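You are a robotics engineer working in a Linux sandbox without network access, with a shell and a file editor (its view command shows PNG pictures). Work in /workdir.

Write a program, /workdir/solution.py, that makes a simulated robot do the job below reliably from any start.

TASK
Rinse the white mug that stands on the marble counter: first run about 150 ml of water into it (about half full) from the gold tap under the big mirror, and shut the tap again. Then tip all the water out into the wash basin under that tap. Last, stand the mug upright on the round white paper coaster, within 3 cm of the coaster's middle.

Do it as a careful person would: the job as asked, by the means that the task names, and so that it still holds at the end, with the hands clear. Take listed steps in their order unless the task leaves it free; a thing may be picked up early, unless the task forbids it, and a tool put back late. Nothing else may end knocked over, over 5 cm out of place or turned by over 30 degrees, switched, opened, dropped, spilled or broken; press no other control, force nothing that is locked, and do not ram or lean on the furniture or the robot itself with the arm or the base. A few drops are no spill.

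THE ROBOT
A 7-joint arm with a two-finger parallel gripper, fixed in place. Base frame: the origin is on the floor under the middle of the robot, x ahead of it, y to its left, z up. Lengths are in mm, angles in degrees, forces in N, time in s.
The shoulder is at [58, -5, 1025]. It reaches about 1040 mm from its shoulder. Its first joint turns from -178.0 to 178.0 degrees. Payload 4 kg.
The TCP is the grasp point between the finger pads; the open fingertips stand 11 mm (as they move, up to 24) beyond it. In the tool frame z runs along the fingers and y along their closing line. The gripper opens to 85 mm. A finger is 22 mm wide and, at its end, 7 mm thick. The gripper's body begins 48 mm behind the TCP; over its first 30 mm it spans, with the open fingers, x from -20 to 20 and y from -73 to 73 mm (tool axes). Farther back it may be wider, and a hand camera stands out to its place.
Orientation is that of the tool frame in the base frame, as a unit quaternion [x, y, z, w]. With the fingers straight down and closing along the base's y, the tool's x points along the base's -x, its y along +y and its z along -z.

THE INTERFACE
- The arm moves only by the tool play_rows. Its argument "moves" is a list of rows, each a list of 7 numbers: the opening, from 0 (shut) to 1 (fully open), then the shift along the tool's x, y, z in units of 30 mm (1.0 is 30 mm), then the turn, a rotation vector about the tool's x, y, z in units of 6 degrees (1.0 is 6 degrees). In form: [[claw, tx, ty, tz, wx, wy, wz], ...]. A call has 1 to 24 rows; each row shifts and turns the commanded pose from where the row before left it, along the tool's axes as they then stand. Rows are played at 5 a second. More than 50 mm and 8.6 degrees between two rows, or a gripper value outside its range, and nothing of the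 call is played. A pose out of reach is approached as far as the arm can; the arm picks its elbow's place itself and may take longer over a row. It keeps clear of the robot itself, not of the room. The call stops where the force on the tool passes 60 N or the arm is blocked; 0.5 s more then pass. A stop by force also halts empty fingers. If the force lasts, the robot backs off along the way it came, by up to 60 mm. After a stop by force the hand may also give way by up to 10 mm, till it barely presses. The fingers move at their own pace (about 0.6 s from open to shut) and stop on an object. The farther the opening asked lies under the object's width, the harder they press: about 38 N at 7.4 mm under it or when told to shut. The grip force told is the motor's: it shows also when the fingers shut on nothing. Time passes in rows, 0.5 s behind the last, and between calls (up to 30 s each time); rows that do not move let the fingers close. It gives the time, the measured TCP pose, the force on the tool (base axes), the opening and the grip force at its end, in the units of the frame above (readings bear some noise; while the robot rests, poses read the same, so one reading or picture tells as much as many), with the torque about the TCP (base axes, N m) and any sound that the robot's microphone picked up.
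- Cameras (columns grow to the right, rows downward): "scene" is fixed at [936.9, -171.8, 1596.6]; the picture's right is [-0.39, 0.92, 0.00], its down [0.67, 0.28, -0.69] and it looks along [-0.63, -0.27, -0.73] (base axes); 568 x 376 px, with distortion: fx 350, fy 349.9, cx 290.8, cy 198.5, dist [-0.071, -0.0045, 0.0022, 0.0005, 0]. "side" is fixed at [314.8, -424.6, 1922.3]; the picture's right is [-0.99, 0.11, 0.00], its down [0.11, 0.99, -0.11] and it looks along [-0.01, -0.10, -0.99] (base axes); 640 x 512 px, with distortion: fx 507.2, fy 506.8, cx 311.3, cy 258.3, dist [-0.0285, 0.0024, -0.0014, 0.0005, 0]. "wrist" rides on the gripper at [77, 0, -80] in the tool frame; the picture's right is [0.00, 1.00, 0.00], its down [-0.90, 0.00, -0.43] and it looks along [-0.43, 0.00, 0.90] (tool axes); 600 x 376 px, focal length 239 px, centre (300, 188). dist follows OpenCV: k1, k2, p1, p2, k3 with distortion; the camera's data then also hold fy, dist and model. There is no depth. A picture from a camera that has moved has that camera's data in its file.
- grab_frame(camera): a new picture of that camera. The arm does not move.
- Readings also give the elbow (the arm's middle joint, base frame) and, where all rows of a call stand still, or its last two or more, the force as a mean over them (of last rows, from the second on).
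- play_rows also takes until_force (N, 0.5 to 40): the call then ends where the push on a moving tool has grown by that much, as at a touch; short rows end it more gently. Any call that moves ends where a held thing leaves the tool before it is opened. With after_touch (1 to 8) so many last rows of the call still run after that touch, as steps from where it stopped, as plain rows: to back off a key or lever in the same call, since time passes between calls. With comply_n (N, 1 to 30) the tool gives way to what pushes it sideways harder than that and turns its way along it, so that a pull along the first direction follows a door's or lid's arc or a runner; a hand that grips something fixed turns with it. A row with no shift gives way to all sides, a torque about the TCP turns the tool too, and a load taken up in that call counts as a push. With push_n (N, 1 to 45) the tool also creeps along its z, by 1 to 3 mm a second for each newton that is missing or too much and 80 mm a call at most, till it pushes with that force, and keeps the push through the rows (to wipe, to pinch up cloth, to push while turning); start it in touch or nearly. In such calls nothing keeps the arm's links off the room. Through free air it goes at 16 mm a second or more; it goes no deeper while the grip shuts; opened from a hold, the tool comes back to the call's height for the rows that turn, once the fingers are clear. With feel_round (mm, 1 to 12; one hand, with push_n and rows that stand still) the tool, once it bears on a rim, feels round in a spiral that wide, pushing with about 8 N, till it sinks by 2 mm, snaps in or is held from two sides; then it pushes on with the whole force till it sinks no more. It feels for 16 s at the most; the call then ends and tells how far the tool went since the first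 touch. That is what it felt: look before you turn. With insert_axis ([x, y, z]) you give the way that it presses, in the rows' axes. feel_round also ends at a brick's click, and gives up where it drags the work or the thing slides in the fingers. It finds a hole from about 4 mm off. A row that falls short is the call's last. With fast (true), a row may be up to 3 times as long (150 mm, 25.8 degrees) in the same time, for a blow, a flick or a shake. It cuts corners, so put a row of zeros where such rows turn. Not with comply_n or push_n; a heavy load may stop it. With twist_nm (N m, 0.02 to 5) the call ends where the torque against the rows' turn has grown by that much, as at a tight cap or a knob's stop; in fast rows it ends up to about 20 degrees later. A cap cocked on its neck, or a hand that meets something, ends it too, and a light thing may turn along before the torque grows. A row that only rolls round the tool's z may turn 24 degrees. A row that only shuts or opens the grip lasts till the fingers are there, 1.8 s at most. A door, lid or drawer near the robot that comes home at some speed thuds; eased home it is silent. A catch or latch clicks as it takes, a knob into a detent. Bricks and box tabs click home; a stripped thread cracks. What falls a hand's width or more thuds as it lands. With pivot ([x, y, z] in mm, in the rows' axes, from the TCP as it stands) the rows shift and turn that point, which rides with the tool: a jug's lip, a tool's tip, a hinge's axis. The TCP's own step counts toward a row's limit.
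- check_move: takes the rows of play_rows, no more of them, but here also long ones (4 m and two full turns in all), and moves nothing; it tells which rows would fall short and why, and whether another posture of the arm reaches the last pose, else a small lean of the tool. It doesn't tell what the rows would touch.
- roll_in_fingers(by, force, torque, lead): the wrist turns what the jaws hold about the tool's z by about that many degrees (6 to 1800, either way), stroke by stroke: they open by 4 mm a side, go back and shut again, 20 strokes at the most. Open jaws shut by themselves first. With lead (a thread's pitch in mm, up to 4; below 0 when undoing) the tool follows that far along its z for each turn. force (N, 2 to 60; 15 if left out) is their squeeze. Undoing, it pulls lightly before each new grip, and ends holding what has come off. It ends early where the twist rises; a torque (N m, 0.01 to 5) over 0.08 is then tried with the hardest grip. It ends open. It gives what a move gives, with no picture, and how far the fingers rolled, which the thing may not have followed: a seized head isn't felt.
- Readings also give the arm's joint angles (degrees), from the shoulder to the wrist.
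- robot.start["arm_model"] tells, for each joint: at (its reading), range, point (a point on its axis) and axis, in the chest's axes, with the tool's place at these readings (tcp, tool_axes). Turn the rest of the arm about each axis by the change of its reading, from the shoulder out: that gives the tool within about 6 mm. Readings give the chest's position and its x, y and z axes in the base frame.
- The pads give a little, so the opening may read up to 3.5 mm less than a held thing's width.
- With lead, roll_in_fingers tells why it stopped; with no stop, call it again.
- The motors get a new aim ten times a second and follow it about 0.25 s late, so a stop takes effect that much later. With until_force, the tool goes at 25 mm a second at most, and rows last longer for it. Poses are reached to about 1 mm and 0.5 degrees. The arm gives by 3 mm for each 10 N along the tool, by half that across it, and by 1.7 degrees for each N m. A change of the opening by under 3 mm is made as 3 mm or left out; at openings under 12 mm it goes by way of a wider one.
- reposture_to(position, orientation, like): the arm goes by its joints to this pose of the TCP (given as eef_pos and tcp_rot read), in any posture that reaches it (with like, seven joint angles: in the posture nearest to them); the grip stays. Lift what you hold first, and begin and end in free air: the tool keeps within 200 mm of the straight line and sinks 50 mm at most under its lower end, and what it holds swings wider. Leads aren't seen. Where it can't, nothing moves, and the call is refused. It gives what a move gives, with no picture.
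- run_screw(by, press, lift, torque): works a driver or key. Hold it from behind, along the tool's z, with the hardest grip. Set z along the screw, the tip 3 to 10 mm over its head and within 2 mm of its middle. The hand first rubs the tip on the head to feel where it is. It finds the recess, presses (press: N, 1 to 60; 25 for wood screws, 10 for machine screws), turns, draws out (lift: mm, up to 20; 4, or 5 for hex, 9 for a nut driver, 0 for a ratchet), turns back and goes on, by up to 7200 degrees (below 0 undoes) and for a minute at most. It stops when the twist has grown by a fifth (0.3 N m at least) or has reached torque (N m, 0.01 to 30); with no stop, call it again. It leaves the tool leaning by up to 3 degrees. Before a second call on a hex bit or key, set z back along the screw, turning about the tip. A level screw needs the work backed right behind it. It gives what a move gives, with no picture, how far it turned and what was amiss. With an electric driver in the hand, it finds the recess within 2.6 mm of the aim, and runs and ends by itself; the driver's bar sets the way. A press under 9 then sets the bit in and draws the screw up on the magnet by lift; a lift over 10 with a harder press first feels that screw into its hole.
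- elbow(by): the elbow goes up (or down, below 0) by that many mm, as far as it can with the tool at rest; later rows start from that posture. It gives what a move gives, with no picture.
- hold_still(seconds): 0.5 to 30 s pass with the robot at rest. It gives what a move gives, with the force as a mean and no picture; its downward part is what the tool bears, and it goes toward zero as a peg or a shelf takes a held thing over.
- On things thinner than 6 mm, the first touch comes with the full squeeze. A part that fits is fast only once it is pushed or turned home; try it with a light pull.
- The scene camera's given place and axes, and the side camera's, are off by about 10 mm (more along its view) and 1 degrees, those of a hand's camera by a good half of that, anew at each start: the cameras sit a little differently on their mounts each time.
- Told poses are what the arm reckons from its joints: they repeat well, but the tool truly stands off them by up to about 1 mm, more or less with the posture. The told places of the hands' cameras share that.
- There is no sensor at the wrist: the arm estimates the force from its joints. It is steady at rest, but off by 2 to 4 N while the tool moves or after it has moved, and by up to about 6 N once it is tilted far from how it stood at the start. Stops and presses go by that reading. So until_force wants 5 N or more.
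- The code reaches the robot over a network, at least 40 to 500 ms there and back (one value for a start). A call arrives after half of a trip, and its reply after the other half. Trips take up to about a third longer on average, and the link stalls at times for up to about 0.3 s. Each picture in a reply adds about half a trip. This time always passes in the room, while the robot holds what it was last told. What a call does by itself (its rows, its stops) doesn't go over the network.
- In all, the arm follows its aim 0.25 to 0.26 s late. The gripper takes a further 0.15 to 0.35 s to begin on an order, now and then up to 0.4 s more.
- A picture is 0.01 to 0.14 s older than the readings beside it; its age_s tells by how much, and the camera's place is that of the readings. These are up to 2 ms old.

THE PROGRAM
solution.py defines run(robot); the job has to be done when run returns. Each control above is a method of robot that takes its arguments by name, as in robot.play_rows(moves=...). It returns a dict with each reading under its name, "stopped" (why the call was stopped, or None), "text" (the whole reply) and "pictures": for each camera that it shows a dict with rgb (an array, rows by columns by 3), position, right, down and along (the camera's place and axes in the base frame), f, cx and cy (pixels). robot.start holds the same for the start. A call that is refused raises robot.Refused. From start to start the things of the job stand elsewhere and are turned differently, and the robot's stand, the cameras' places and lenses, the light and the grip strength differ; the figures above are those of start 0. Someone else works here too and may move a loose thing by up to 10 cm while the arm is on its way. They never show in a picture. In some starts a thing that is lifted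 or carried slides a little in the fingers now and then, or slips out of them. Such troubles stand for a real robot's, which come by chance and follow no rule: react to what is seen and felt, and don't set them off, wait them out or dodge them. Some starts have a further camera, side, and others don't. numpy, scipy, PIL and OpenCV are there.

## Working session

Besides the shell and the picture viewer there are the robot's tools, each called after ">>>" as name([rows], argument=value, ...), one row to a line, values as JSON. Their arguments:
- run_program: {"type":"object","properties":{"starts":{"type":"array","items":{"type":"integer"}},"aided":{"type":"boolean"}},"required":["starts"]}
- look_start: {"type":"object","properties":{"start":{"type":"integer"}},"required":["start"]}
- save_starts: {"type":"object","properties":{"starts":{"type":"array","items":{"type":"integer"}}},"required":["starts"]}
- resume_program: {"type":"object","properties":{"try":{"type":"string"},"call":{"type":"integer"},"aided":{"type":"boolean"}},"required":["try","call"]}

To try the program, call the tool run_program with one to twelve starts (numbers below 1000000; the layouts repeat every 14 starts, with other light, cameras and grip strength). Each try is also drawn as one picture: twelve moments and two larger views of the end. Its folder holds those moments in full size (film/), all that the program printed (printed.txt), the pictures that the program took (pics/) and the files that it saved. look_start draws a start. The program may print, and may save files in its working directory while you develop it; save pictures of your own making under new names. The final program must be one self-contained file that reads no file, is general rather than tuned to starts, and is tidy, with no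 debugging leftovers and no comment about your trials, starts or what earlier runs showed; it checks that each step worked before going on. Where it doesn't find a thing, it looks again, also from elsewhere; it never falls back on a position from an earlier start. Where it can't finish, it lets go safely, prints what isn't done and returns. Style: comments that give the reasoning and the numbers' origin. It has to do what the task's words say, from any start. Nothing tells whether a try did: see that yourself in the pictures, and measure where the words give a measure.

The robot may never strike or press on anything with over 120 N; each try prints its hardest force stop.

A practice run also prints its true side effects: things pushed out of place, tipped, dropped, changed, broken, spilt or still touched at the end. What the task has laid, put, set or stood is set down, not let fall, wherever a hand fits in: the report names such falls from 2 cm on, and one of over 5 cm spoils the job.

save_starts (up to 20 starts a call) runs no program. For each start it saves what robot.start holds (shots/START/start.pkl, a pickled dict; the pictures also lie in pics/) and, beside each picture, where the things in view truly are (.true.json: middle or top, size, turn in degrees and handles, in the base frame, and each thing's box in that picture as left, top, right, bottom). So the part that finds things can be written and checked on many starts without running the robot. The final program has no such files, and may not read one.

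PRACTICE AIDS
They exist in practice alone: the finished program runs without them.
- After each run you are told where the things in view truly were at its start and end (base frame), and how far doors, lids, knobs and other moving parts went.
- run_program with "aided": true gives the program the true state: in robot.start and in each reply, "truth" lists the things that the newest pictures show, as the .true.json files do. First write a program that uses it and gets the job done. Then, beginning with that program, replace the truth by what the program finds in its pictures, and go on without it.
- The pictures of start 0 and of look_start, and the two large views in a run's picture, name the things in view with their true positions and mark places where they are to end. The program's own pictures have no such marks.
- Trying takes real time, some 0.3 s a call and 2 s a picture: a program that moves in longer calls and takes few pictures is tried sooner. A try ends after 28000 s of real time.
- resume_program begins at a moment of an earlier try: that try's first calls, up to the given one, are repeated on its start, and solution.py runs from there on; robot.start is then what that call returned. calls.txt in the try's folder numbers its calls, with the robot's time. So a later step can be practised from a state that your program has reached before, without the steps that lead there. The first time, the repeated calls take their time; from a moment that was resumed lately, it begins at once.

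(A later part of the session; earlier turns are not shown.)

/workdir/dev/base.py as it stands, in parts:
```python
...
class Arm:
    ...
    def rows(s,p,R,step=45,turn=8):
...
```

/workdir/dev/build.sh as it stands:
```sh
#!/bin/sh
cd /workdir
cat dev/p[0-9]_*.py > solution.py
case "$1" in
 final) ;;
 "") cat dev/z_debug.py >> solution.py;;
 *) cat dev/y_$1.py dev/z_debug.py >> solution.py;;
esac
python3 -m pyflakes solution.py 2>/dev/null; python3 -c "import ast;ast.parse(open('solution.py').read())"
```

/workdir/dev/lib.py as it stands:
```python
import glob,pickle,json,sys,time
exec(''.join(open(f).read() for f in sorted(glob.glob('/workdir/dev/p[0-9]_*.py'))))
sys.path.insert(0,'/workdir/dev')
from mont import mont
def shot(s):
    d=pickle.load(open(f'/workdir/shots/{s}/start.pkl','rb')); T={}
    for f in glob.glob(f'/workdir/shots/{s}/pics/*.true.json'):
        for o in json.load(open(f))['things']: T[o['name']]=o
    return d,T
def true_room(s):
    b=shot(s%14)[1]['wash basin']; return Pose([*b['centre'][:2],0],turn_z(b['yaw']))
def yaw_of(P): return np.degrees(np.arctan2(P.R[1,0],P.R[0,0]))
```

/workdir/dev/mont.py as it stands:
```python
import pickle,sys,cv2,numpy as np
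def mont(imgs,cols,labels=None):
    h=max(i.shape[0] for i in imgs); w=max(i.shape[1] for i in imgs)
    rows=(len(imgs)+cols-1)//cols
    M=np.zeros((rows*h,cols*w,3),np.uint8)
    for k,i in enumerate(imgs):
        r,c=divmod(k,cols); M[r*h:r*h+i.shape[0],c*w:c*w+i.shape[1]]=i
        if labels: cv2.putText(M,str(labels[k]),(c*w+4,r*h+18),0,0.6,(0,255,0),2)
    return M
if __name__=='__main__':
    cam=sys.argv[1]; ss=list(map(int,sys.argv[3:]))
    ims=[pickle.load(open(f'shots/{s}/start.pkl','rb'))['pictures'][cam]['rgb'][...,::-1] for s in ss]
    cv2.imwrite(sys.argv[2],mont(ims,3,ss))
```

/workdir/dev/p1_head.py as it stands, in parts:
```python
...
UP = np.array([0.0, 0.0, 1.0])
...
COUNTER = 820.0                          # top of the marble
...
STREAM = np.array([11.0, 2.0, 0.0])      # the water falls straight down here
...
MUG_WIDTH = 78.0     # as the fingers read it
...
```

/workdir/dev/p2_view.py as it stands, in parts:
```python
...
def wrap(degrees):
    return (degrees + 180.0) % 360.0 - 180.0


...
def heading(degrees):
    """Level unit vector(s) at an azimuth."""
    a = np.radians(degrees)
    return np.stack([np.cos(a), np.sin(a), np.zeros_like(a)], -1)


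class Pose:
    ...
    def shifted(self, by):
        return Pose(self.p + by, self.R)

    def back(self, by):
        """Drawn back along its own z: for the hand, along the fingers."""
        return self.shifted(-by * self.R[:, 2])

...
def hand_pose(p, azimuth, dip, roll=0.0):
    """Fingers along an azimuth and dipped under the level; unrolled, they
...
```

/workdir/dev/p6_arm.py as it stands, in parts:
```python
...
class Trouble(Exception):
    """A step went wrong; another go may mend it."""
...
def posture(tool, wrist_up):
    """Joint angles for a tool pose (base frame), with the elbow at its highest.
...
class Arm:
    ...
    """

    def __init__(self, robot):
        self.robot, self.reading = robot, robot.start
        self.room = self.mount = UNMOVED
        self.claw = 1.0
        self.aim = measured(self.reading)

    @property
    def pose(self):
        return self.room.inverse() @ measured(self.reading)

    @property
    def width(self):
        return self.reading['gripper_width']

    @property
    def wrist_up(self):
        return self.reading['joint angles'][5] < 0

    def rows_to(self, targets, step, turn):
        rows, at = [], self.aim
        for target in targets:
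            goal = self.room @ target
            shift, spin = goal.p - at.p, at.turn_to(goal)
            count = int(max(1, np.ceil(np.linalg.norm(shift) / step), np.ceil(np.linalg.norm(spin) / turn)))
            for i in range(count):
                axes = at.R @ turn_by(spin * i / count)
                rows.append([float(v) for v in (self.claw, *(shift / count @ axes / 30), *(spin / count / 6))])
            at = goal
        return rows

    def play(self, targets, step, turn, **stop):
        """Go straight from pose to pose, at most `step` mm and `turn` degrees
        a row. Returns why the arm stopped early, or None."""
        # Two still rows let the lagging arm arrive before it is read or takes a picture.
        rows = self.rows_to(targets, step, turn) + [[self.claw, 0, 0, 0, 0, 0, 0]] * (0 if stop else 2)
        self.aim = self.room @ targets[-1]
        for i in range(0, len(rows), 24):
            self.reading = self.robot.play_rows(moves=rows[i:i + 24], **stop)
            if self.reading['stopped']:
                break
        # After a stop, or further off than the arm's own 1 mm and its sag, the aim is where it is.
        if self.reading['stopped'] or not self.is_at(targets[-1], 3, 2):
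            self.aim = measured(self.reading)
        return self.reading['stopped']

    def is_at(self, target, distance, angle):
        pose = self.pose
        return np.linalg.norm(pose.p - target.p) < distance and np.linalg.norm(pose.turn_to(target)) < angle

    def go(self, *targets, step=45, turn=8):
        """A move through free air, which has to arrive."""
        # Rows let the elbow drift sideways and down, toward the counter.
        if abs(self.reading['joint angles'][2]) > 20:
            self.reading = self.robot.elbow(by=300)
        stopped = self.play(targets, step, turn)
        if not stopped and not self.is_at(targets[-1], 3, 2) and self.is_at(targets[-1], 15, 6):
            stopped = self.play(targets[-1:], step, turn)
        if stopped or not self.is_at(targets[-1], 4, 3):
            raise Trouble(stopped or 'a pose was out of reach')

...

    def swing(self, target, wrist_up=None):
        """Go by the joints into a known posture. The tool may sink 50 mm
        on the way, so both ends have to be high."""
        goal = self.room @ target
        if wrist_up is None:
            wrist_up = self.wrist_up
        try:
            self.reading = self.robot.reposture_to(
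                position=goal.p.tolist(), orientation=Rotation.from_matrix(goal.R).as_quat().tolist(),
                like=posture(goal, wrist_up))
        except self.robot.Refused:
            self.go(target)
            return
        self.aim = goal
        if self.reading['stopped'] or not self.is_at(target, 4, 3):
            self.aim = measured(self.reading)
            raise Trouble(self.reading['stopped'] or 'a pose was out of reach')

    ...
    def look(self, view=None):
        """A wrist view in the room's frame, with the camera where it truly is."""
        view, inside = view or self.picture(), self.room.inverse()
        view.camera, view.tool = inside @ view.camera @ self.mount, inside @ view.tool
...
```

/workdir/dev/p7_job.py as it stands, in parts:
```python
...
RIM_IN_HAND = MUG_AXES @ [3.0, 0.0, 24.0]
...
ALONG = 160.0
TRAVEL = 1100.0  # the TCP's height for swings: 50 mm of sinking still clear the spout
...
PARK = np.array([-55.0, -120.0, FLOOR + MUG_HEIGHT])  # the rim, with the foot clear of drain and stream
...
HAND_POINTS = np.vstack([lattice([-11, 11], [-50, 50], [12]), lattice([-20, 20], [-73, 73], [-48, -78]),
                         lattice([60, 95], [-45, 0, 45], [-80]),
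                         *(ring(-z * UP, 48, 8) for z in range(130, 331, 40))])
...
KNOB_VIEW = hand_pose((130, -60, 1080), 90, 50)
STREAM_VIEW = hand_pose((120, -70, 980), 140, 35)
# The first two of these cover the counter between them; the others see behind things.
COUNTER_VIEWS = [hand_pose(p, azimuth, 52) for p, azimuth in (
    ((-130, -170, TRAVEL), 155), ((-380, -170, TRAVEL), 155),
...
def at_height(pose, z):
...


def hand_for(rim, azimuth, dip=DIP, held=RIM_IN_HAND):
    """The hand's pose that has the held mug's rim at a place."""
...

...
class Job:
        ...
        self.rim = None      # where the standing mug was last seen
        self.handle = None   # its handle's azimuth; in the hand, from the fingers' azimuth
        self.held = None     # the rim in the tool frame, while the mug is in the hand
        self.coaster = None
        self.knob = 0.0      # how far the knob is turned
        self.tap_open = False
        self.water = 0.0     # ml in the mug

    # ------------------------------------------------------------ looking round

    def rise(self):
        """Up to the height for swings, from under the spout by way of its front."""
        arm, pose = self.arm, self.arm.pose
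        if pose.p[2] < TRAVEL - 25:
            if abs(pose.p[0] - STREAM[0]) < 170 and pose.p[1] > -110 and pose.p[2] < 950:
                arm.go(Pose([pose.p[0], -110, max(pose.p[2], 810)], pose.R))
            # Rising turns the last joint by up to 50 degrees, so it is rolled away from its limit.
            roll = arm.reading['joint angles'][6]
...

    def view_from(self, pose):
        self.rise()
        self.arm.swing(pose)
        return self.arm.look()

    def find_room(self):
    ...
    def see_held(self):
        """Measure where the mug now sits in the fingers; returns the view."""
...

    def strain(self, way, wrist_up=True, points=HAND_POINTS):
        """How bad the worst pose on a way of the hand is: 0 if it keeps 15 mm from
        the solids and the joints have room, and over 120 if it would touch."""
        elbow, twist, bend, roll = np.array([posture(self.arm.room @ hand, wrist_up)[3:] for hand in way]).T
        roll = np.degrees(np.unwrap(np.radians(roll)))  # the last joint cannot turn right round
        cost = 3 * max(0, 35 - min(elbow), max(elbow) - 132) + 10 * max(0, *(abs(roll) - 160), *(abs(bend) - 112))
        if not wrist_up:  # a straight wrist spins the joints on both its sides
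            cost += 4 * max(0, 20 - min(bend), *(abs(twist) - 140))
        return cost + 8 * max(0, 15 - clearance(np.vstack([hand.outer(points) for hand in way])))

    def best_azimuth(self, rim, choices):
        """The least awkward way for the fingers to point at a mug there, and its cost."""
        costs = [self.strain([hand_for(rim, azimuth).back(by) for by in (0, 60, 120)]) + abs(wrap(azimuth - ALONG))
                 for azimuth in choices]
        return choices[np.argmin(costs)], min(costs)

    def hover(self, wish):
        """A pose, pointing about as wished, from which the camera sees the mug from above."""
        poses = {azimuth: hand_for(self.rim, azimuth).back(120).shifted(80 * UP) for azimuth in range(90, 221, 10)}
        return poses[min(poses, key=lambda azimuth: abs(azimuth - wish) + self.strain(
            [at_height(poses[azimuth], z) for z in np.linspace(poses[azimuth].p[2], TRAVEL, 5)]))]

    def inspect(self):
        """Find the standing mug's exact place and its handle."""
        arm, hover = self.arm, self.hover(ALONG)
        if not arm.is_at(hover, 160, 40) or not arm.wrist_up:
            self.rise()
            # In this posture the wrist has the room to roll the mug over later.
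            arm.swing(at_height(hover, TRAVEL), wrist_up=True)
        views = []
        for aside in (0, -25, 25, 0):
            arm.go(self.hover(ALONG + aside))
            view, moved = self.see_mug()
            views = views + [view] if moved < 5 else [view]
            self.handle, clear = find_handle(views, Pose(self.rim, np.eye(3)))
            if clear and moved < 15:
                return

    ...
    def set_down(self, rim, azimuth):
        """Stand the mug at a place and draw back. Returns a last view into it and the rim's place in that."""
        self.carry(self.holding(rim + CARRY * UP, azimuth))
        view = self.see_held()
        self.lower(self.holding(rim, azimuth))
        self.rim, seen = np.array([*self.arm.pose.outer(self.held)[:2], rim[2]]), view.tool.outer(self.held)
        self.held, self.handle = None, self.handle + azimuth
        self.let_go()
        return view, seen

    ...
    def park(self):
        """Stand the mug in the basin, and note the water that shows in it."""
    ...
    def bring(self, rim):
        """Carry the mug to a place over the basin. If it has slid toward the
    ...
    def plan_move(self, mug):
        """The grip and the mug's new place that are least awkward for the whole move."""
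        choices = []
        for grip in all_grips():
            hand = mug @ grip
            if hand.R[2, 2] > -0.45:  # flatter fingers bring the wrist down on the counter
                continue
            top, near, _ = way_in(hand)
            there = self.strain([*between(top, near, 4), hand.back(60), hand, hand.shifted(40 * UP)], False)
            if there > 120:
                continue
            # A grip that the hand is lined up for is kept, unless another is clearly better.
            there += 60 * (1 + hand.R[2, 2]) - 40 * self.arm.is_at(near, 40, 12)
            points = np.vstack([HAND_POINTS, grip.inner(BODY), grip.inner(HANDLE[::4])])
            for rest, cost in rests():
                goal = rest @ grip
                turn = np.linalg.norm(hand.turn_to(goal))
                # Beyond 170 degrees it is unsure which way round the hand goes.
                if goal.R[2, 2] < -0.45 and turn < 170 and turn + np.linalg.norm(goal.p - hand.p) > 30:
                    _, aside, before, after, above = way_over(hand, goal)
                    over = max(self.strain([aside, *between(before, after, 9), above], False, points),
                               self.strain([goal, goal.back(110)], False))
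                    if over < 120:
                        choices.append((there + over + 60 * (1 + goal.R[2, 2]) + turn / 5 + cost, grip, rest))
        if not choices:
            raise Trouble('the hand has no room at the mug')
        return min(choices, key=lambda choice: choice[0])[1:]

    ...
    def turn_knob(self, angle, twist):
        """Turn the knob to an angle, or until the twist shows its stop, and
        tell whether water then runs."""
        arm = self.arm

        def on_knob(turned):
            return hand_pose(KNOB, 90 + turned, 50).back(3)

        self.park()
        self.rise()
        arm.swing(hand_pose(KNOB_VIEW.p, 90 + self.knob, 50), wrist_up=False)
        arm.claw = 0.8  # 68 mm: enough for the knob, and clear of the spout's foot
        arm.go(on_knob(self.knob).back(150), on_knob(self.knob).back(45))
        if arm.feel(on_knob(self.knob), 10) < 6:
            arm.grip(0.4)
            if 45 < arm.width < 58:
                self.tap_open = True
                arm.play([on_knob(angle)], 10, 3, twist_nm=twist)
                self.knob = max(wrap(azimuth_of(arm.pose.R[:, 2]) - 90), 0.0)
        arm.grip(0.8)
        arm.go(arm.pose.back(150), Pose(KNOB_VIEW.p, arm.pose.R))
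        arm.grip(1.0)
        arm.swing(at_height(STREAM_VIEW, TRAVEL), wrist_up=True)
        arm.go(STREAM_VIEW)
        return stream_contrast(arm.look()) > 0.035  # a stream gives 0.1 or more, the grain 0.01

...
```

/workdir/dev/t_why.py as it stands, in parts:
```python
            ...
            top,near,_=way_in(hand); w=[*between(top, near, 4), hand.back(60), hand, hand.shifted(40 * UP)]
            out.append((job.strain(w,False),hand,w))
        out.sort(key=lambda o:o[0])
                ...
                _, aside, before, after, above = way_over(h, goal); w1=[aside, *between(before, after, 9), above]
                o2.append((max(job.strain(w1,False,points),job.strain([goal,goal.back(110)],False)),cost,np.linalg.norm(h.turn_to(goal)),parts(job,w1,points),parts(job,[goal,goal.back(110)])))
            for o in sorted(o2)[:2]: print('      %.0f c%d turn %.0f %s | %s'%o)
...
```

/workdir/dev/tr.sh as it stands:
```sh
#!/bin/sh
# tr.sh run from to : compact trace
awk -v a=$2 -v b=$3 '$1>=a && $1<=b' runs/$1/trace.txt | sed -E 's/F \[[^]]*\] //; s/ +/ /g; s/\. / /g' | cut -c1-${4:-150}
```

```bash
cd /workdir; grep -v TRUE runs/018_start8/trace.txt | grep -E "REFUSED|play_|repos|elbow" | grep -B1 -A3 REFUSED | sed -E 's/F \[[^]]*\] //; s/ +/ /g' | cut -c1-120; sh dev/tr.sh 016_start0 78 125 120 | grep -E "play_|elbow|repos" | cut -c1-110 | sed -E 's/ w [0-9. ]+q/ q/'; cd dev; python3 - <<'E'
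from lib import *
beside = STREAM - 90 * heading(ALONG) + 822 * UP
P=dict(edge=hand_for(np.array([-190,-140,950.]),ALONG),low=hand_for(np.array([-110,-140,820.]),ALONG),rnd=hand_for(np.array([95,-140,820.]),ALONG),beside=hand_for(beside,ALONG),outside=hand_for(beside,ALONG,22),inside=hand_for(beside+78*heading(ALONG),ALONG,22),park=hand_for(PARK,ALONG),pour=hand_pose([-57,-131,827],ALONG,18,155))
for k,p in P.items():
    Q=np.array([posture(true_room(s)@p,False) for s in range(14)]); Q[:,6]=Q[:,6]%360 if k!='pour' else Q[:,6]
    print(k,'j2 %.0f..%.0f j5 %.0f..%.0f j6 %.0f..%.0f j7 %.0f..%.0f'%tuple(f(Q[:,j]) for j in (1,4,5,6) for f in (min,max)))
E
```

```text
381.0 play_ 9 [-135.9 -201.4 1100.1] az0 w 85.1 0.2 q [47, 17, 7, 94, 32, 100, -101] 
381.0 REFUSED reposture_to it found no way there; nothing moved
385.8 play_ 20 [ 28.4 -150.7 1099.4] az160 w 85.1 0.0 q [93, -72, 58, 93, 33, 88, 44] 
390.5 elbow 0 [ 28.3 -150.6 1099.6] az160 w 85.1 0.0 q [115, -19, 160, 92, -34, 92, 121] 
392.5 play_ 7 [ 28.2 -150.3 915.7] az160 w 85.1 0.1 q [109, -36, 150, 109, -27, 62, 131] 
--
469.2 play_ 7 [ 7.4 -200.4 1100.1] az160 w 85.1 0.1 q [-47, 12, 5, 100, 142, -95, -52] 
469.2 REFUSED reposture_to it found no way there; nothing moved
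475.3 play_ 14 [ -54.8 -200.2 1100.1] az75 w 85.1 0.1 q [-121, -36, -67, 95, 147, -100, -142] 
477.4 elbow 0 [ -54.9 -200. 1100.2] az75 w 85.1 0.0 q [-112, -11, -91, 94, 169, -85, -174] 
479.4 play_ 7 [ -72.8 -142.8 884.1] az75 w 85.1 0.0 q [-135, -42, -104, 113, 134, -64, -144] 
78.1 play_ 7 [-362.9 -205.8 890.9] az158 q [-65, 38, -20, 108, 71, -10, -43] 
80.3 play_ 1 [-362.7 -206.1 891.4] az158 q [-64, 38, -19, 108, 70, -10, -42] 
82.1 play_ 5 [-363.2 -205.5 927.1] az158 q [-84, 44, -51, 105, 81, 10, -44] 
85.8 elbow 0 [-363.5 -206.2 926.4] az158 q [-77, 38, -38, 106, 23, 2, 9] 
91.5 play_ 24 [ 96.3 -29.9 798.2] az160 q [-142, 82, -74, 82, 38, 47, 64] 
92.6 play_ 2 [ 96.6 -30.2 798.3] az160 q [-142, 82, -74, 82, 38, 47, 64] 
97.3 elbow 0 [ 97 -30.7 797.9] az160 q [-112, 56, -2, 84, -55, 56, 130] 
99.3 play_ 6 [ 88.2 -26.7 803.2] az160 q [-123, 69, -12, 80, -63, 67, 143] 
101.0 play_ 5 [ 15.4 -0 803.3] az160 q [-117, 69, -15, 81, -68, 60, 143] 
111.3 play_ 5 [ 88.4 -26.9 803.5] az160 q [-124, 68, -13, 80, -63, 67, 143] 
113.2 play_ 6 [ 95.8 -29.2 802.4] az160 q [-112, 56, -3, 84, -55, 56, 129] 
116.3 play_ 12 [ -55.2 -121.1 790.3] az160 q [-106, 50, -14, 110, -76, 34, 147] 
117.6 play_ 3 [ -55 -121 790.5] az160 q [-106, 50, -14, 110, -76, 34, 147] 
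119.6 play_ 4 [ -55.3 -120.9 770.1] az160 q [-106, 53, -15, 110, -78, 32, 151] 
121.2 play_ 2 [ -55.1 -120.4 759.7] az160 q [-106, 54, -16, 109, -80, 32, 153] stopped in row 2: t
122.5 play_ 1 [ -55.1 -120.4 759.9] az160 q [-106, 54, -16, 109, -80, 32, 153] 
124.7 play_ 7 [ 17.9 -147.8 837.4] az160 q [-112, 42, -9, 112, -65, 44, 142] 
edge j2 22..38 j5 -87..-59 j6 24..55 j7 102..140
low j2 45..50 j5 -120..-63 j6 35..50 j7 140..167
rnd j2 45..54 j5 -92..-39 j6 43..70 j7 142..165
beside j2 50..61 j5 -77..-42 j6 45..75 j7 123..141
outside j2 63..74 j5 -92..-54 j6 67..93 j7 142..164
inside j2 63..71 j5 -99..-59 j6 64..86 j7 140..161
park j2 53..56 j5 -117..-58 j6 39..52 j7 145..169
pour j2 60..61 j5 -119..-58 j6 68..79 j7 11..30
```

```bash
cd /workdir/dev; cp p6_arm.py old_p6_v3.txt; cp p7_job.py old_p7_v3.txt; python3 - <<'E'
def rep(s,a,b):
    assert s.count(a)==1,(s.count(a),a); return s.replace(a,b)
s=open('p6_arm.py').read()
s=rep(s,"""        return self.reading['joint angles'][5] < 0
""","""        return self.reading['joint angles'][5] < 0

    @property
    def elbow_out(self):
        \"\"\"Joint 3, which is 0 with the elbow at its highest.\"\"\"
        return abs(self.reading['joint angles'][2])

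    def lift_elbow(self):
        \"\"\"Rows let the elbow drift sideways and down, toward the counter.\"\"\"
        if self.elbow_out > 20:
            self.reading = self.robot.elbow(by=300)
""")
s=rep(s,"""        for i in range(0, len(rows), 24):
            self.reading = self.robot.play_rows(moves=rows[i:i + 24], **stop)
""","""        # In 14 rows the elbow drifts by 100 mm at most, a third of its height over the counter.
        for number, part in enumerate(np.array_split(rows, np.ceil(len(rows) / 14))):
            if number:
                self.lift_elbow()
            self.reading = self.robot.play_rows(moves=part.tolist(), **stop)
""")
s=rep(s,"""        # Rows let the elbow drift sideways and down, toward the counter.
        if abs(self.reading['joint angles'][2]) > 20:
            self.reading = self.robot.elbow(by=300)
        stopped =""","""        self.lift_elbow()
        stopped =""")
s=rep(s,"""    def swing(self, target, wrist_up=None):
        \"\"\"Go by the joints into a known posture. The tool may sink 50 mm
        on the way, so both ends have to be high.\"\"\"
        goal = self.room @ target
        if wrist_up is None:
            wrist_up = self.wrist_up
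""","""    def swing(self, target, wrist_up=False, detour=None):
        \"\"\"Go by the joints into a known posture, if need be by a detour or else by
        rows. The tool may sink 50 mm on the way, so both ends have to be high.\"\"\"
        goal = self.room @ target
""")
s=rep(s,"""            self.go(target)
            return
""","""            if detour is None:
                return self.go(target)
            self.swing(detour, wrist_up)
            return self.swing(target, wrist_up)
""")
s=rep(s,"rows.append([float(v) for v in (self.claw, *(shift / count @ axes / 30), *(spin / count / 6))])","rows.append([self.claw, *(shift / count @ axes / 30), *(spin / count / 6)])")
open('p6_arm.py','w').write(s)

s=open('p7_job.py').read()
s=rep(s,"""STREAM_VIEW = hand_pose((120, -70, 980), 140, 35)
""","""STREAM_VIEW = hand_pose((120, -70, 980), 140, 35)
OPEN_AIR = hand_pose((120, -70, TRAVEL), 140, 35)  # above that; here the wrist has room to change its posture
""")
s=rep(s,"""    # ------------------------------------------------------------ looking round
""","""    @property
    def wrist_up(self):
        \"\"\"The wrist's posture for taking the mug. In the basin, "down" has joint 7
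        at its limit. Over the counter, "up" has joint 5 there, and the elbow sinks instead.\"\"\"
        return self.rim is not None and self.rim[2] < COUNTER

    # ------------------------------------------------------------ looking round
""")
s=rep(s,"""    def view_from(self, pose):
        self.rise()
        self.arm.swing(pose)
        return self.arm.look()
""","""    def travel(self, pose, wrist_up=False):
        self.rise()
        self.arm.swing(pose, wrist_up, OPEN_AIR)

    def view_from(self, pose):
        self.travel(pose, self.wrist_up)
        return self.arm.look()
""")
s=rep(s,"""    def strain(self, way, wrist_up=True, points=HAND_POINTS):
        \"\"\"How bad the worst pose on a way of the hand is: 0 if it keeps 15 mm from
        the solids and the joints have room, and over 120 if it would touch.\"\"\"
        elbow, twist, bend, roll = np.array([posture(self.arm.room @ hand, wrist_up)[3:] for hand in way]).T
        roll = np.degrees(np.unwrap(np.radians(roll)))  # the last joint cannot turn right round
        cost = 3 * max(0, 35 - min(elbow), max(elbow) - 132) + 10 * max(0, *(abs(roll) - 160), *(abs(bend) - 112))
        if not wrist_up:  # a straight wrist spins the joints on both its sides
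            cost += 4 * max(0, 20 - min(bend), *(abs(twist) - 140))
""","""    def strain(self, way, points=HAND_POINTS, usual_grip=False):
        \"\"\"How bad the worst pose on a way of the hand is: 0 if it keeps 15 mm from
        the solids and the joints have room, and over 120 if it would touch.\"\"\"
        elbow, twist, bend, roll = np.array([posture(self.arm.room @ hand, False)[3:] for hand in way]).T
        cost = 3 * max(0, 35 - min(elbow), max(elbow) - 132) + 10 * max(0, max(bend) - 112)
        if not usual_grip:  # joints 5 and 7 cannot turn right round, and a straight wrist spins them
            roll = np.degrees(np.unwrap(np.radians(roll)))
            cost += 10 * max(0, *(abs(roll) - 160)) + 4 * max(0, 20 - min(bend), *(abs(twist) - 140))
""")
s=rep(s,"""        costs = [self.strain([hand_for(rim, azimuth).back(by) for by in (0, 60, 120)]) + abs(wrap(azimuth - ALONG))
                 for azimuth in choices]""","""        costs = [self.strain([hand_for(rim, azimuth).back(by) for by in (0, 60, 120)], usual_grip=True)
                 + abs(wrap(azimuth - ALONG)) for azimuth in choices]""")
s=rep(s,"np.linspace(poses[azimuth].p[2], TRAVEL, 5)]))]","np.linspace(poses[azimuth].p[2], TRAVEL, 5)], usual_grip=True))]")
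s=rep(s,"""        if not arm.is_at(hover, 160, 40) or not arm.wrist_up:
            self.rise()
            # In this posture the wrist has the room to roll the mug over later.
            arm.swing(at_height(hover, TRAVEL), wrist_up=True)
""","""        if not arm.is_at(hover, 160, 40) or arm.wrist_up != self.wrist_up or arm.elbow_out > 35:
            self.travel(at_height(hover, TRAVEL), self.wrist_up)
""")
s=rep(s,"""        fingertips on the way, stand it down and take it afresh.\"\"\"""","""        fingertips, or the elbow stays out, stand it down and take it afresh.\"\"\"""")
s=rep(s,"""            view = self.see_held()
            if np.linalg.norm(self.held - RIM_IN_HAND) < 11 and self.arm.width > MUG_WIDTH - 3.5:
                return view
            self.park()
        raise Trouble('the mug keeps sliding in the fingers')""","""            self.arm.lift_elbow()
            view = self.see_held()
            firm = np.linalg.norm(self.held - RIM_IN_HAND) < 11 and self.arm.width > MUG_WIDTH - 3.5
            if firm and self.arm.elbow_out < 35:
                return view
            self.park()
        raise Trouble('the mug could not be carried in a good grip')""")
s=rep(s,"hand.back(60), hand, hand.shifted(40 * UP)], False)","hand.back(60), hand, hand.shifted(40 * UP)])")
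s=rep(s,"above], False, points),","above], points),")
s=rep(s,"self.strain([goal, goal.back(110)], False))","self.strain([goal, goal.back(110)]))")
s=rep(s,"""            self.rise()
            arm.swing(top, wrist_up=False)
""","""            self.travel(top)
""")
s=rep(s,"""        self.rise()
        arm.swing(hand_pose(KNOB_VIEW.p, 90 + self.knob, 50), wrist_up=False)
""","""        self.travel(hand_pose(KNOB_VIEW.p, 90 + self.knob, 50))
""")
s=rep(s,"arm.swing(at_height(STREAM_VIEW, TRAVEL), wrist_up=True)","arm.swing(OPEN_AIR, self.wrist_up)")
open('p7_job.py','w').write(s)
E
sed -i 's/job.strain(w,False)/job.strain(w)/; s/job.strain(w1,False,points)/job.strain(w1,points)/; s/goal.back(110)\],False))/goal.back(110)]))/' t_why.py
cd ..; dev/build.sh; python3 -c "
import numpy as np
print([len(p) for p in np.array_split([[1.0,0,0]]*29,np.ceil(29/14))], type(np.array_split([[1.0,0,0]]*29,3)[0].tolist()[0][0]))"; cd dev; python3 t_plan.py 14
```

```text
[10, 10, 9] <class 'float'>
240
9 lying [ 138. -168.  719.] [-1.  -0.2  0. ]
[('t', 5.425490856170654), ((np.str_('counter'), 'up+90'), 2), ((np.str_('down'), 'lay'), 5), ((np.str_('lying'), 'NONE'), 1), ((np.str_('lying'), 'lay'), 4), ((np.str_('lying'), 'up+90'), 1), ((np.str_('tilt'), 'up+10'), 1)]
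```

>>> run_program(starts=[21,15,14,16,17,18,19,20,22,23,24,26], aided=true)

```text
start 21: the program ran to its end; ended at 201 s after 109 calls; force stops 0; side effects: none; picture: runs/019_start21/film.png
truly, at the start (base frame, mm): mug middle [840.0, -237.0, 867.0], turned 180.0 degrees; wash basin middle [321.0, -574.0, 601.0], turned -180.0 degrees; right coaster top [754.0, -412.0, 820.0], turned 166.0 degrees
truly, at the end (base frame, mm): mug middle [739.0, -416.0, 868.0], turned -176.0 degrees; wash basin middle [321.0, -574.0, 601.0], turned -180.0 degrees; right coaster top [754.0, -412.0, 820.0], turned 166.0 degrees; paper coaster middle [754.0, -412.0, 820.0], turned 146.0 degrees
truly, parts that move: basin tap knob turns from 0 (shut) to 90 (open) degrees: 0 at the start, 0 to 18.9 on the way, 0 at the end; bamboo box drawer slides from 0 (shut) to 150 (open) mm: 0 at the start, 0 to 0 on the way, 0 at the end; wash basin stopper turns from 0 (shut) to 90 (open) degrees: 90 at the start, 90 to 90 on the way, 90 at the end; top supply drawer slides from 0 (shut) to 360 (open) mm: 0 at the start, 0 to 0 on the way, 0 at the end
turn_knob True knob 19.6
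catch_water 149.106 knob 19.6
turn_knob False knob 1.5
water 136
The mug is rinsed and stands on the coaster.
t 201.1

start 15: the program ran to its end; ended at 234 s after 105 calls; force stops 0; side effects: none; picture: runs/019_start15/film.png
truly, at the start (base frame, mm): mug middle [679.0, 126.0, 867.0], turned -135.0 degrees; wash basin middle [350.0, -462.0, 601.0], turned -135.0 degrees; right coaster top [602.0, -156.0, 820.0], turned -152.0 degrees; soap dish middle [563.0, -463.0, 826.0], turned -152.0 degrees; guest soap middle [570.0, -468.0, 835.0], turned -105.0 degrees; basin tap knob middle [395.0, -663.0, 879.0], turned to 0.0 degrees (shut 0.0, open 90.0); wash basin stopper middle [338.0, -444.0, 679.0], turned to 90.0 degrees (shut 0.0, open 90.0); paper coaster middle [602.0, -156.0, 820.0], turned -173.0 degrees
truly, at the end (base frame, mm): mug middle [603.0, -162.0, 868.0], turned -129.0 degrees; wash basin middle [350.0, -462.0, 601.0], turned -135.0 degrees; right coaster top [602.0, -156.0, 820.0], turned -152.0 degrees; paper coaster middle [602.0, -156.0, 820.0], turned -173.0 degrees
truly, parts that move: basin tap knob turns from 0 (shut) to 90 (open) degrees: 0 at the start, 0 to 18.9 on the way, 0 at the end; wash basin stopper turns from 0 (shut) to 90 (open) degrees: 90 at the start, 90 to 90 on the way, 90 at the end; bamboo box drawer slides from 0 (shut) to 150 (open) mm: 0 at the start, 0 to 0 on the way, 0 at the end; top supply drawer slides from 0 (shut) to 360 (open) mm: 0 at the start, 0 to 0 on the way, 0 at the end; left cleaning cupboard door turns from 0 (shut) to 100 (open) degrees: 0 at the start, 0 to 0 on the way, 0 at the end; top narrow drawer slides from 0 (shut) to 360 (open) mm: 0 at the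 start, 0 to 0 on the way, 0 at the end
turn_knob True knob 19.8
catch_water 160.026 knob 19.8
turn_knob False knob 1.2
water 152
The mug is rinsed and stands on the coaster.
t 234.2

start 14: the program ran to its end; ended at 267 s after 130 calls; force stops 0; side effects: none; picture: runs/019_start14/film.png
truly, at the start (base frame, mm): mug middle [517.0, -416.0, 867.0], turned 180.0 degrees; wash basin middle [171.0, -624.0, 601.0], turned 180.0 degrees; right coaster top [676.0, -440.0, 820.0], turned 164.0 degrees
truly, at the end (base frame, mm): mug middle [664.0, -444.0, 868.0], turned -174.0 degrees; wash basin middle [171.0, -624.0, 601.0], turned 180.0 degrees; right coaster top [676.0, -440.0, 820.0], turned 164.0 degrees; paper coaster middle [676.0, -440.0, 820.0], turned 143.0 degrees; drinking glass middle [820.0, -373.0, 864.0], turned 180.0 degrees; polishing cloth middle [642.0, -771.0, 919.0], its own corners [[749.0, -863.0, 921.0], [534.0, -864.0, 921.0], [529.0, -859.0, 918.0], [771.0, -899.0, 918.0]], 54% lying open
truly, parts that move: basin tap knob turns from 0 (shut) to 90 (open) degrees: 0 at the start, 0 to 18.6 on the way, 0 at the end; bamboo box drawer slides from 0 (shut) to 150 (open) mm: 0 at the start, 0 to 0 on the way, 0 at the end; wash basin stopper turns from 0 (shut) to 90 (open) degrees: 90 at the start, 90 to 90 on the way, 90 at the end; top supply drawer slides from 0 (shut) to 360 (open) mm: 0 at the start, 0 to 0 on the way, 0 at the end; left cleaning cupboard door turns from 0 (shut) to 100 (open) degrees: 0 at the start, 0 to 0 on the way, 0 at the end; top narrow drawer slides from 0 (shut) to 360 (open) mm: 0 at the start, 0 to 0 on the way, 0 at the end
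turn_knob True knob 19.6
Trying again, as the mug was moved.
catch_water 159.402 knob 19.6
turn_knob False knob 1.5
water 149
Trying again, as stopped in row 4: the held thing left the tool; the commanded pose is now the measured one.
water 149
Trying again, as the mug slipped out of the fingers.
water 149
The mug is rinsed and stands on the coaster.
t 267.1

start 16: the program ran to its end; ended at 243 s after 108 calls; force stops 0; side effects: none; picture: runs/019_start16/film.png
truly, at the start (base frame, mm): mug middle [515.0, 567.0, 867.0], turned -90.0 degrees; wash basin middle [674.0, 221.0, 601.0], turned -90.0 degrees; right coaster top [595.0, 692.0, 820.0], turned -127.0 degrees
truly, at the end (base frame, mm): mug middle [597.0, 677.0, 868.0], turned -84.0 degrees; wash basin middle [674.0, 221.0, 601.0], turned -90.0 degrees; right coaster top [595.0, 692.0, 820.0], turned -127.0 degrees; paper coaster middle [595.0, 692.0, 820.0], turned -147.0 degrees; polishing cloth middle [821.0, 692.0, 919.0], its own corners [[912.0, 799.0, 921.0], [914.0, 584.0, 921.0], [909.0, 579.0, 918.0], [949.0, 821.0, 918.0]], 54% lying open; drinking glass middle [546.0, 870.0, 864.0], turned -90.0 degrees; bamboo box drawer middle [802.0, 704.0, 853.0], slid to 0.0 (shut 0.0, open 150.0)
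truly, parts that move: bamboo box drawer slides from 0 (shut) to 150 (open) mm: 0 at the start, 0 to 0 on the way, 0 at the end; basin tap knob turns from 0 (shut) to 90 (open) degrees: 0 at the start, 0 to 18.5 on the way, 0 at the end; wash basin stopper turns from 0 (shut) to 90 (open) degrees: 90 at the start, 90 to 90 on the way, 90 at the end; left cleaning cupboard door turns from 0 (shut) to 100 (open) degrees: 0 at the start, 0 to 0 on the way, 0 at the end; top narrow drawer slides from 0 (shut) to 360 (open) mm: 0 at the start, 0 to 0 on the way, 0 at the end; right cleaning cupboard door turns from 0 (shut) to 100 (open) degrees: 0 at the start, 0 to 0 on the way, 0 at the end
turn_knob True knob 19.4
catch_water 156.854 knob 19.4
turn_knob False knob 0.8
water 156
The mug is rinsed and stands on the coaster.
t 243.0

start 17: the program ran to its end; ended at 208 s after 106 calls; force stops 0; side effects: none; picture: runs/019_start17/film.png
truly, at the start (base frame, mm): mug middle [643.0, -325.0, 867.0], turned 180.0 degrees; wash basin middle [271.0, -574.0, 601.0], turned 180.0 degrees; right coaster top [752.0, -493.0, 820.0], turned -22.0 degrees
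truly, at the end (base frame, mm): mug middle [741.0, -497.0, 868.0], turned -174.0 degrees; wash basin middle [271.0, -574.0, 601.0], turned 180.0 degrees; right coaster top [752.0, -493.0, 820.0], turned -22.0 degrees; paper coaster middle [752.0, -493.0, 820.0], turned -43.0 degrees; drinking glass middle [920.0, -334.0, 864.0], turned 180.0 degrees; polishing cloth middle [742.0, -721.0, 919.0], its own corners [[849.0, -813.0, 921.0], [634.0, -814.0, 921.0], [629.0, -810.0, 918.0], [871.0, -849.0, 918.0]], 54% lying open; bamboo box drawer middle [754.0, -702.0, 853.0], slid to 0.0 (shut 0.0, open 150.0)
truly, parts that move: bamboo box drawer slides from 0 (shut) to 150 (open) mm: 0 at the start, 0 to 0 on the way, 0 at the end; basin tap knob turns from 0 (shut) to 90 (open) degrees: 0 at the start, 0 to 18.6 on the way, 0 at the end; wash basin stopper turns from 0 (shut) to 90 (open) degrees: 90 at the start, 90 to 90 on the way, 90 at the end
turn_knob True knob 19.5
catch_water 152.360 knob 19.5
turn_knob False knob 1.2
water 132
The mug is rinsed and stands on the coaster.
t 207.5

start 18: the program ran to its end; ended at 311 s after 152 calls; force stops 0; side effects: none; picture: runs/019_start18/film.png
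truly, at the start (base frame, mm): mug middle [726.0, -500.0, 867.0], turned 180.0 degrees; wash basin middle [271.0, -674.0, 601.0], turned 180.0 degrees; right coaster top [608.0, -643.0, 820.0], turned 1.0 degrees; hair slide middle [-298.0, -470.0, 840.0], turned 83.0 degrees
truly, at the end (base frame, mm): mug middle [593.0, -646.0, 868.0], turned -174.0 degrees; wash basin middle [271.0, -674.0, 601.0], turned 180.0 degrees; right coaster top [608.0, -643.0, 820.0], turned 1.0 degrees; paper coaster middle [608.0, -643.0, 820.0], turned -20.0 degrees; soap dish middle [420.0, -825.0, 826.0], turned 162.0 degrees; guest soap middle [422.0, -834.0, 835.0], turned -150.0 degrees
truly, parts that move: bamboo box drawer slides from 0 (shut) to 150 (open) mm: 0 at the start, 0 to 0 on the way, 0 at the end; basin tap knob turns from 0 (shut) to 90 (open) degrees: 0 at the start, 0 to 18 on the way, -0 at the end; wash basin stopper turns from 0 (shut) to 90 (open) degrees: 90 at the start, 90 to 90 on the way, 90 at the end
turn_knob True knob 18.9
catch_water 149.580 knob 18.9
turn_knob False knob 1.2
water 144
Trying again, as the mug is not in the middle of the coaster.
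The mug is rinsed and stands on the coaster.
t 311.2

start 19: the program ran to its end; ended at 192 s after 109 calls; force stops 0; side effects: none; picture: runs/019_start19/film.png
truly, at the start (base frame, mm): mug middle [624.0, -493.0, 867.0], turned 180.0 degrees; wash basin middle [221.0, -674.0, 601.0], turned 180.0 degrees; right coaster top [647.0, -593.0, 820.0], turned -163.0 degrees
truly, at the end (base frame, mm): mug middle [629.0, -596.0, 868.0], turned -177.0 degrees; wash basin middle [221.0, -674.0, 601.0], turned 180.0 degrees; right coaster top [647.0, -593.0, 820.0], turned -163.0 degrees; paper coaster middle [647.0, -593.0, 820.0], turned 176.0 degrees; polishing cloth middle [692.0, -821.0, 919.0], its own corners [[799.0, -913.0, 921.0], [584.0, -914.0, 921.0], [579.0, -910.0, 918.0], [821.0, -949.0, 918.0]], 54% lying open
truly, parts that move: bamboo box drawer slides from 0 (shut) to 150 (open) mm: 0 at the start, 0 to 0 on the way, 0 at the end; basin tap knob turns from 0 (shut) to 90 (open) degrees: 0 at the start, 0 to 18.7 on the way, 0.2 at the end; wash basin stopper turns from 0 (shut) to 90 (open) degrees: 90 at the start, 90 to 90 on the way, 90 at the end
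turn_knob True knob 19.8
Trying again, as the mug was moved.
catch_water 154.065 knob 19.8
turn_knob False knob 1.4
water 153
The mug is rinsed and stands on the coaster.
t 191.8

start 20: the program ran to its end; ended at 208 s after 105 calls; force stops 0; side effects: none; picture: runs/019_start20/film.png
truly, at the start (base frame, mm): mug middle [684.0, -480.0, 867.0], turned 180.0 degrees; wash basin middle [221.0, -674.0, 601.0], turned -180.0 degrees; right coaster top [576.0, -648.0, 820.0], turned -87.0 degrees; hair slide middle [-348.0, -471.0, 840.0], turned 83.0 degrees
truly, at the end (base frame, mm): mug middle [562.0, -644.0, 868.0], turned 165.0 degrees; wash basin middle [221.0, -674.0, 601.0], turned -180.0 degrees; right coaster top [576.0, -648.0, 820.0], turned -87.0 degrees; paper coaster middle [576.0, -648.0, 820.0], turned -108.0 degrees
truly, parts that move: bamboo box drawer slides from 0 (shut) to 150 (open) mm: 0 at the start, 0 to 0 on the way, 0 at the end; basin tap knob turns from 0 (shut) to 90 (open) degrees: 0 at the start, 0 to 18.5 on the way, 0.1 at the end; wash basin stopper turns from 0 (shut) to 90 (open) degrees: 90 at the start, 90 to 90 on the way, 90 at the end; right cleaning cupboard door turns from 0 (shut) to 100 (open) degrees: 0 at the start, 0 to 0 on the way, 0 at the end; top narrow drawer slides from 0 (shut) to 360 (open) mm: 0 at the start, 0 to 0 on the way, 0 at the end; left cleaning cupboard door turns from 0 (shut) to 100 (open) degrees: 0 at the start, 0 to 0 on the way, 0 at the end
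turn_knob True knob 19.5
catch_water 154.415 knob 19.5
turn_knob False knob 1.6
water 150
The mug is rinsed and stands on the coaster.
t 208.0

start 22: the program ran to its end; ended at 189 s after 104 calls; force stops 0; side effects: none; picture: runs/019_start22/film.png
truly, at the start (base frame, mm): mug middle [531.0, 231.0, 867.0], turned -90.0 degrees; wash basin middle [574.0, -79.0, 601.0], turned -90.0 degrees; right coaster top [442.0, 464.0, 820.0], turned 22.0 degrees; paper coaster middle [442.0, 464.0, 820.0], turned 2.0 degrees; polishing cloth middle [721.0, 392.0, 919.0], its own corners [[812.0, 499.0, 921.0], [814.0, 284.0, 921.0], [809.0, 279.0, 918.0], [849.0, 521.0, 918.0]], 54% lying open; bamboo box drawer middle [702.0, 404.0, 853.0], slid to 0.0 (shut 0.0, open 150.0)
truly, at the end (base frame, mm): mug middle [446.0, 451.0, 868.0], turned -84.0 degrees; wash basin middle [574.0, -79.0, 601.0], turned -90.0 degrees; right coaster top [442.0, 464.0, 820.0], turned 22.0 degrees; paper coaster middle [442.0, 464.0, 820.0], turned 2.0 degrees; polishing cloth middle [721.0, 392.0, 919.0], its own corners [[812.0, 499.0, 921.0], [814.0, 284.0, 921.0], [809.0, 279.0, 918.0], [849.0, 521.0, 918.0]], 54% lying open; drinking glass middle [390.0, 617.0, 864.0], turned -90.0 degrees; bamboo box drawer middle [702.0, 404.0, 853.0], slid to 0.0 (shut 0.0, open 150.0)
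truly, parts that move: bamboo box drawer slides from 0 (shut) to 150 (open) mm: 0 at the start, 0 to 0 on the way, 0 at the end; basin tap knob turns from 0 (shut) to 90 (open) degrees: 0 at the start, 0 to 18.8 on the way, 0 at the end; wash basin stopper turns from 0 (shut) to 90 (open) degrees: 90 at the start, 90 to 90 on the way, 90 at the end; top supply drawer slides from 0 (shut) to 360 (open) mm: 0 at the start, 0 to 0 on the way, 0 at the end; left cleaning cupboard door turns from 0 (shut) to 100 (open) degrees: 0 at the start, 0 to 0 on the way, 0 at the end
turn_knob True knob 19.7
catch_water 153.035 knob 19.7
turn_knob False knob 1.6
water 145
The mug is rinsed and stands on the coaster.
t 189.4

start 23: the program ran to its end; ended at 201 s after 104 calls; force stops 0; side effects: none; picture: runs/019_start23/film.png
truly, at the start (base frame, mm): mug middle [672.0, -608.0, 867.0], turned 180.0 degrees; wash basin middle [271.0, -674.0, 601.0], turned 180.0 degrees; right coaster top [658.0, -501.0, 820.0], turned -45.0 degrees
truly, at the end (base frame, mm): mug middle [643.0, -503.0, 868.0], turned 180.0 degrees; wash basin middle [271.0, -674.0, 601.0], turned 180.0 degrees; right coaster top [658.0, -501.0, 820.0], turned -45.0 degrees; paper coaster middle [658.0, -501.0, 820.0], turned -65.0 degrees
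truly, parts that move: bamboo box drawer slides from 0 (shut) to 150 (open) mm: 0 at the start, 0 to 0 on the way, 0 at the end; basin tap knob turns from 0 (shut) to 90 (open) degrees: 0 at the start, 0 to 18.7 on the way, 0 at the end; wash basin stopper turns from 0 (shut) to 90 (open) degrees: 90 at the start, 90 to 90 on the way, 90 at the end
turn_knob True knob 19.3
catch_water 148.353 knob 19.3
turn_knob False knob 1.3
water 143
The mug is rinsed and stands on the coaster.
t 200.4

start 24: the program ran to its end; ended at 228 s after 102 calls; force stops 0; side effects: none; picture: runs/019_start24/film.png
truly, at the start (base frame, mm): mug middle [535.0, -354.0, 867.0], turned 180.0 degrees; wash basin middle [171.0, -624.0, 601.0], turned 180.0 degrees; right coaster top [669.0, -486.0, 820.0], turned -170.0 degrees
truly, at the end (base frame, mm): mug middle [652.0, -489.0, 868.0], turned -176.0 degrees; wash basin middle [171.0, -624.0, 601.0], turned 180.0 degrees; right coaster top [669.0, -486.0, 820.0], turned -170.0 degrees; paper coaster middle [669.0, -486.0, 820.0], turned 169.0 degrees; polishing cloth middle [642.0, -771.0, 919.0], its own corners [[749.0, -863.0, 921.0], [534.0, -864.0, 921.0], [529.0, -859.0, 918.0], [771.0, -899.0, 918.0]], 54% lying open; bamboo box drawer middle [654.0, -752.0, 853.0], slid to 0.0 (shut 0.0, open 150.0); drinking glass middle [866.0, -440.0, 864.0], turned 180.0 degrees
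truly, parts that move: basin tap knob turns from 0 (shut) to 90 (open) degrees: 0 at the start, 0 to 18.8 on the way, 0.1 at the end; bamboo box drawer slides from 0 (shut) to 150 (open) mm: 0 at the start, 0 to 0 on the way, 0 at the end; wash basin stopper turns from 0 (shut) to 90 (open) degrees: 90 at the start, 90 to 90 on the way, 90 at the end
turn_knob True knob 19.8
catch_water 156.268 knob 19.8
turn_knob False knob 1.3
water 139
The mug is rinsed and stands on the coaster.
t 227.5

start 26: the program ran to its end; ended at 204 s after 107 calls; force stops 0; side effects: none; picture: runs/019_start26/film.png
truly, at the start (base frame, mm): mug middle [413.0, 435.0, 867.0], turned -90.0 degrees; wash basin middle [624.0, 71.0, 601.0], turned -90.0 degrees; right coaster top [597.0, 583.0, 820.0], turned 21.0 degrees
truly, at the end (base frame, mm): mug middle [596.0, 566.0, 868.0], turned -100.0 degrees; wash basin middle [624.0, 71.0, 601.0], turned -90.0 degrees; right coaster top [597.0, 583.0, 820.0], turned 21.0 degrees; paper coaster middle [597.0, 583.0, 820.0], turned 0.0 degrees; drinking glass middle [488.0, 720.0, 864.0], turned -90.0 degrees; polishing cloth middle [771.0, 542.0, 919.0], its own corners [[862.0, 649.0, 921.0], [864.0, 434.0, 921.0], [859.0, 429.0, 918.0], [899.0, 671.0, 918.0]], 54% lying open; bamboo box drawer middle [752.0, 554.0, 853.0], slid to 0.0 (shut 0.0, open 150.0)
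truly, parts that move: basin tap knob turns from 0 (shut) to 90 (open) degrees: 0 at the start, 0 to 18.9 on the way, 0.1 at the end; bamboo box drawer slides from 0 (shut) to 150 (open) mm: 0 at the start, 0 to 0 on the way, 0 at the end; wash basin stopper turns from 0 (shut) to 90 (open) degrees: 90 at the start, 90 to 90 on the way, 90 at the end; left cleaning cupboard door turns from 0 (shut) to 100 (open) degrees: 0 at the start, 0 to 0 on the way, 0 at the end; top narrow drawer slides from 0 (shut) to 360 (open) mm: 0 at the start, 0 to 0 on the way, 0 at the end
turn_knob True knob 19.8
catch_water 151.495 knob 19.8
turn_knob False knob 1.4
water 147
The mug is rinsed and stands on the coaster.
t 204.0
```

```bash
cd /workdir; sh dev/tr.sh 019_start14 165 235 175 | grep -v "^[0-9.]* > \(see\|search\|insp\)" | sed -E 's/ q \[[^]]*\]//' | head -60; python3 dev/t_q.py 019
```

```text
166.5 play_ 5 [ -54 -121.3 786.2] az161 w 77.7 28.7 
166.5 held-nominal (f,s,u) [-0.5 0.2 -0.2] w 77.7
167.8 play_ 4 [ -57.6 -130.1 826.7] az160 w 59.7 3.8 stopped in row 4: the held thing left the tool; the commanded pose is now the measure
167.8 ! tip_out stopped in row 4: the held thing left the tool; the commanded pose is now the measured one
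167.8 > fill 
167.8 > tip_out 
167.8 > take 
167.8 held-nominal (f,s,u) [-0.5 0.2 -0.2] w 59.7
169.2 play_ 3 [ -57.5 -130.2 826.8] az160 w 0.0 21.8 
171.0 play_ 1 [ -57.4 -130.9 826.1] az160 w 85.2 0.2 
171.0 ! tip_out the mug slipped out of the fingers
171.0 > fill 
173.5 play_ 9 [ -57.2 -200.4 1100.2] az160 w 85.2 0.0 
185.3 repos 0 [ 190.1 -190.2 1100 ] az140 w 85.2 0.0 
185.3 TRUE #19 mug [ -63.1 -122.8 774.5] h8 tilt 0
189.1 repos 0 [ 20 -130.1 1100.6] az130 w 85.2 0.1 
189.1 TRUE #20 mug [ -63.1 -122.8 774.5] h8 tilt 0
192.6 repos 0 [-110.2 -20.1 1099.1] az115 w 85.2 0.0 
192.6 TRUE #21 mug [ -63.1 -122.8 774.5] h8 tilt 0
197.6 repos 0 [-210 -170 1100.] az80 w 85.2 0.0 
197.6 TRUE #22 mug [ -63.1 -122.8 774.5] h8 tilt 0
197.6 find_body #22 [ -60.4 -122.2 779.6] az114 votes 1.25 ERR [2.4 1 5.1] axis 1 handle 106
197.6 > tip_out 
197.6 > take 
208.3 repos 0 [ 21.8 -152.5 1099.7] az160 w 85.2 0.1 
210.4 play_ 7 [ 21.8 -152.5 916 ] az160 w 85.2 0.1 
210.4 TRUE #23 mug [ -63.1 -122.8 774.5] h8 tilt 0
210.4 find_mug #23 [ -62 -121.5 775 ] 
210.4 find_handle #23 9.000 True ERR [1.1 1.3 0.5] axis 0 handle 1
212.8 play_ 4 [ 16.1 -144.2 829 ] az164 w 85.2 0.1 
212.8 TRUE #24 mug [ -63.1 -122.8 774.5] h8 tilt 0
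212.8 find_mug #24 [ -62.3 -121.7 775 ] 
214.6 play_ 3 [ -12.3 -136.7 800.3] az164 w 85.2 0.0 
214.6 TRUE #25 mug [ -63.1 -122.8 774.5] h8 tilt 0
214.6 find_mug #25 [ -62.3 -122 775 ] 
218.6 play_ 7 [ -59.4 -122.9 750.8] az164 w 85.2 0.0 
218.6 TRUE #26 mug [ -63.1 -122.8 774.5] h8 tilt 0
218.6 find_held_rim #26 [ -62.1 -122.4 775.7] 
221.1 play_ 1 [ -59.5 -122.6 751.6] az164 w 77.7 28.8 
222.8 play_ 5 [ -59.6 -122.5 786.2] az164 w 77.7 28.7 
222.8 held-nominal (f,s,u) [-0.2 0.1 -0.6] w 77.7
224.4 play_ 4 [ -56.9 -130.2 826.5] az160 w 77.7 28.9 
224.4 TRUE #27 mug [ -61.2 -129.5 849.5] h4 tilt 0
224.4 find_held_rim #27 [ -60 -129.2 850.7] 
224.4 held-nominal (f,s,u) [0.1 0.1 0.2] w 77.7
227.9 play_ 11 [ -57.2 -129.5 826.7] az160 w 77.7 28.7 
230.7 play_ 10 [ -57.4 -129.4 826.2] az161 w 77.1 29.1 
233.4 play_ 10 [ -56.8 -129.5 826.9] az160 w 77.1 27.8 
019_start14 max j2 68 at t87 [ 89 -26 798] max j3 31 at t132 [ 129  -60 1080] j6 29
019_start15 max j2 76 at t104 [ 89 -26 798] max j3 -86 at t88 [-372 -167  970] j6 18
019_start16 max j2 69 at t101 [ 89 -26 800] max j3 -51 at t89 [ -78 -142  796] j6 -4
019_start17 max j2 65 at t87 [ 16   0 800] max j3 -50 at t76 [-108 -142  795] j6 -12
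019_start18 max j2 71 at t133 [ 16   1 798] max j3 41 at t267 [-239 -200 1100] j6 -32
019_start19 max j2 72 at t84 [ 14   0 798] max j3 -30 at t42 [ 129  -60 1080] j6 33
019_start20 max j2 73 at t80 [ 89 -27 798] max j3 -33 at t70 [-189 -142  926] j6 22
019_start21 max j2 63 at t86 [ 16  -2 800] max j3 40 at t127 [ 128  -60 1080] j6 28
019_start22 max j2 71 at t71 [ 88 -26 797] max j3 -28 at t175 [-404 -182  925] j6 -21
019_start23 max j2 72 at t84 [ 15   0 798] max j3 -40 at t74 [-120 -141  818] j6 9
019_start24 max j2 68 at t93 [ 89 -28 798] max j3 30 at t140 [ 129  -60 1081] j6 30
019_start26 max j2 66 at t84 [ 90 -27 798] max j3 82 at t8 [ 375  -32 1200] j6 102
```

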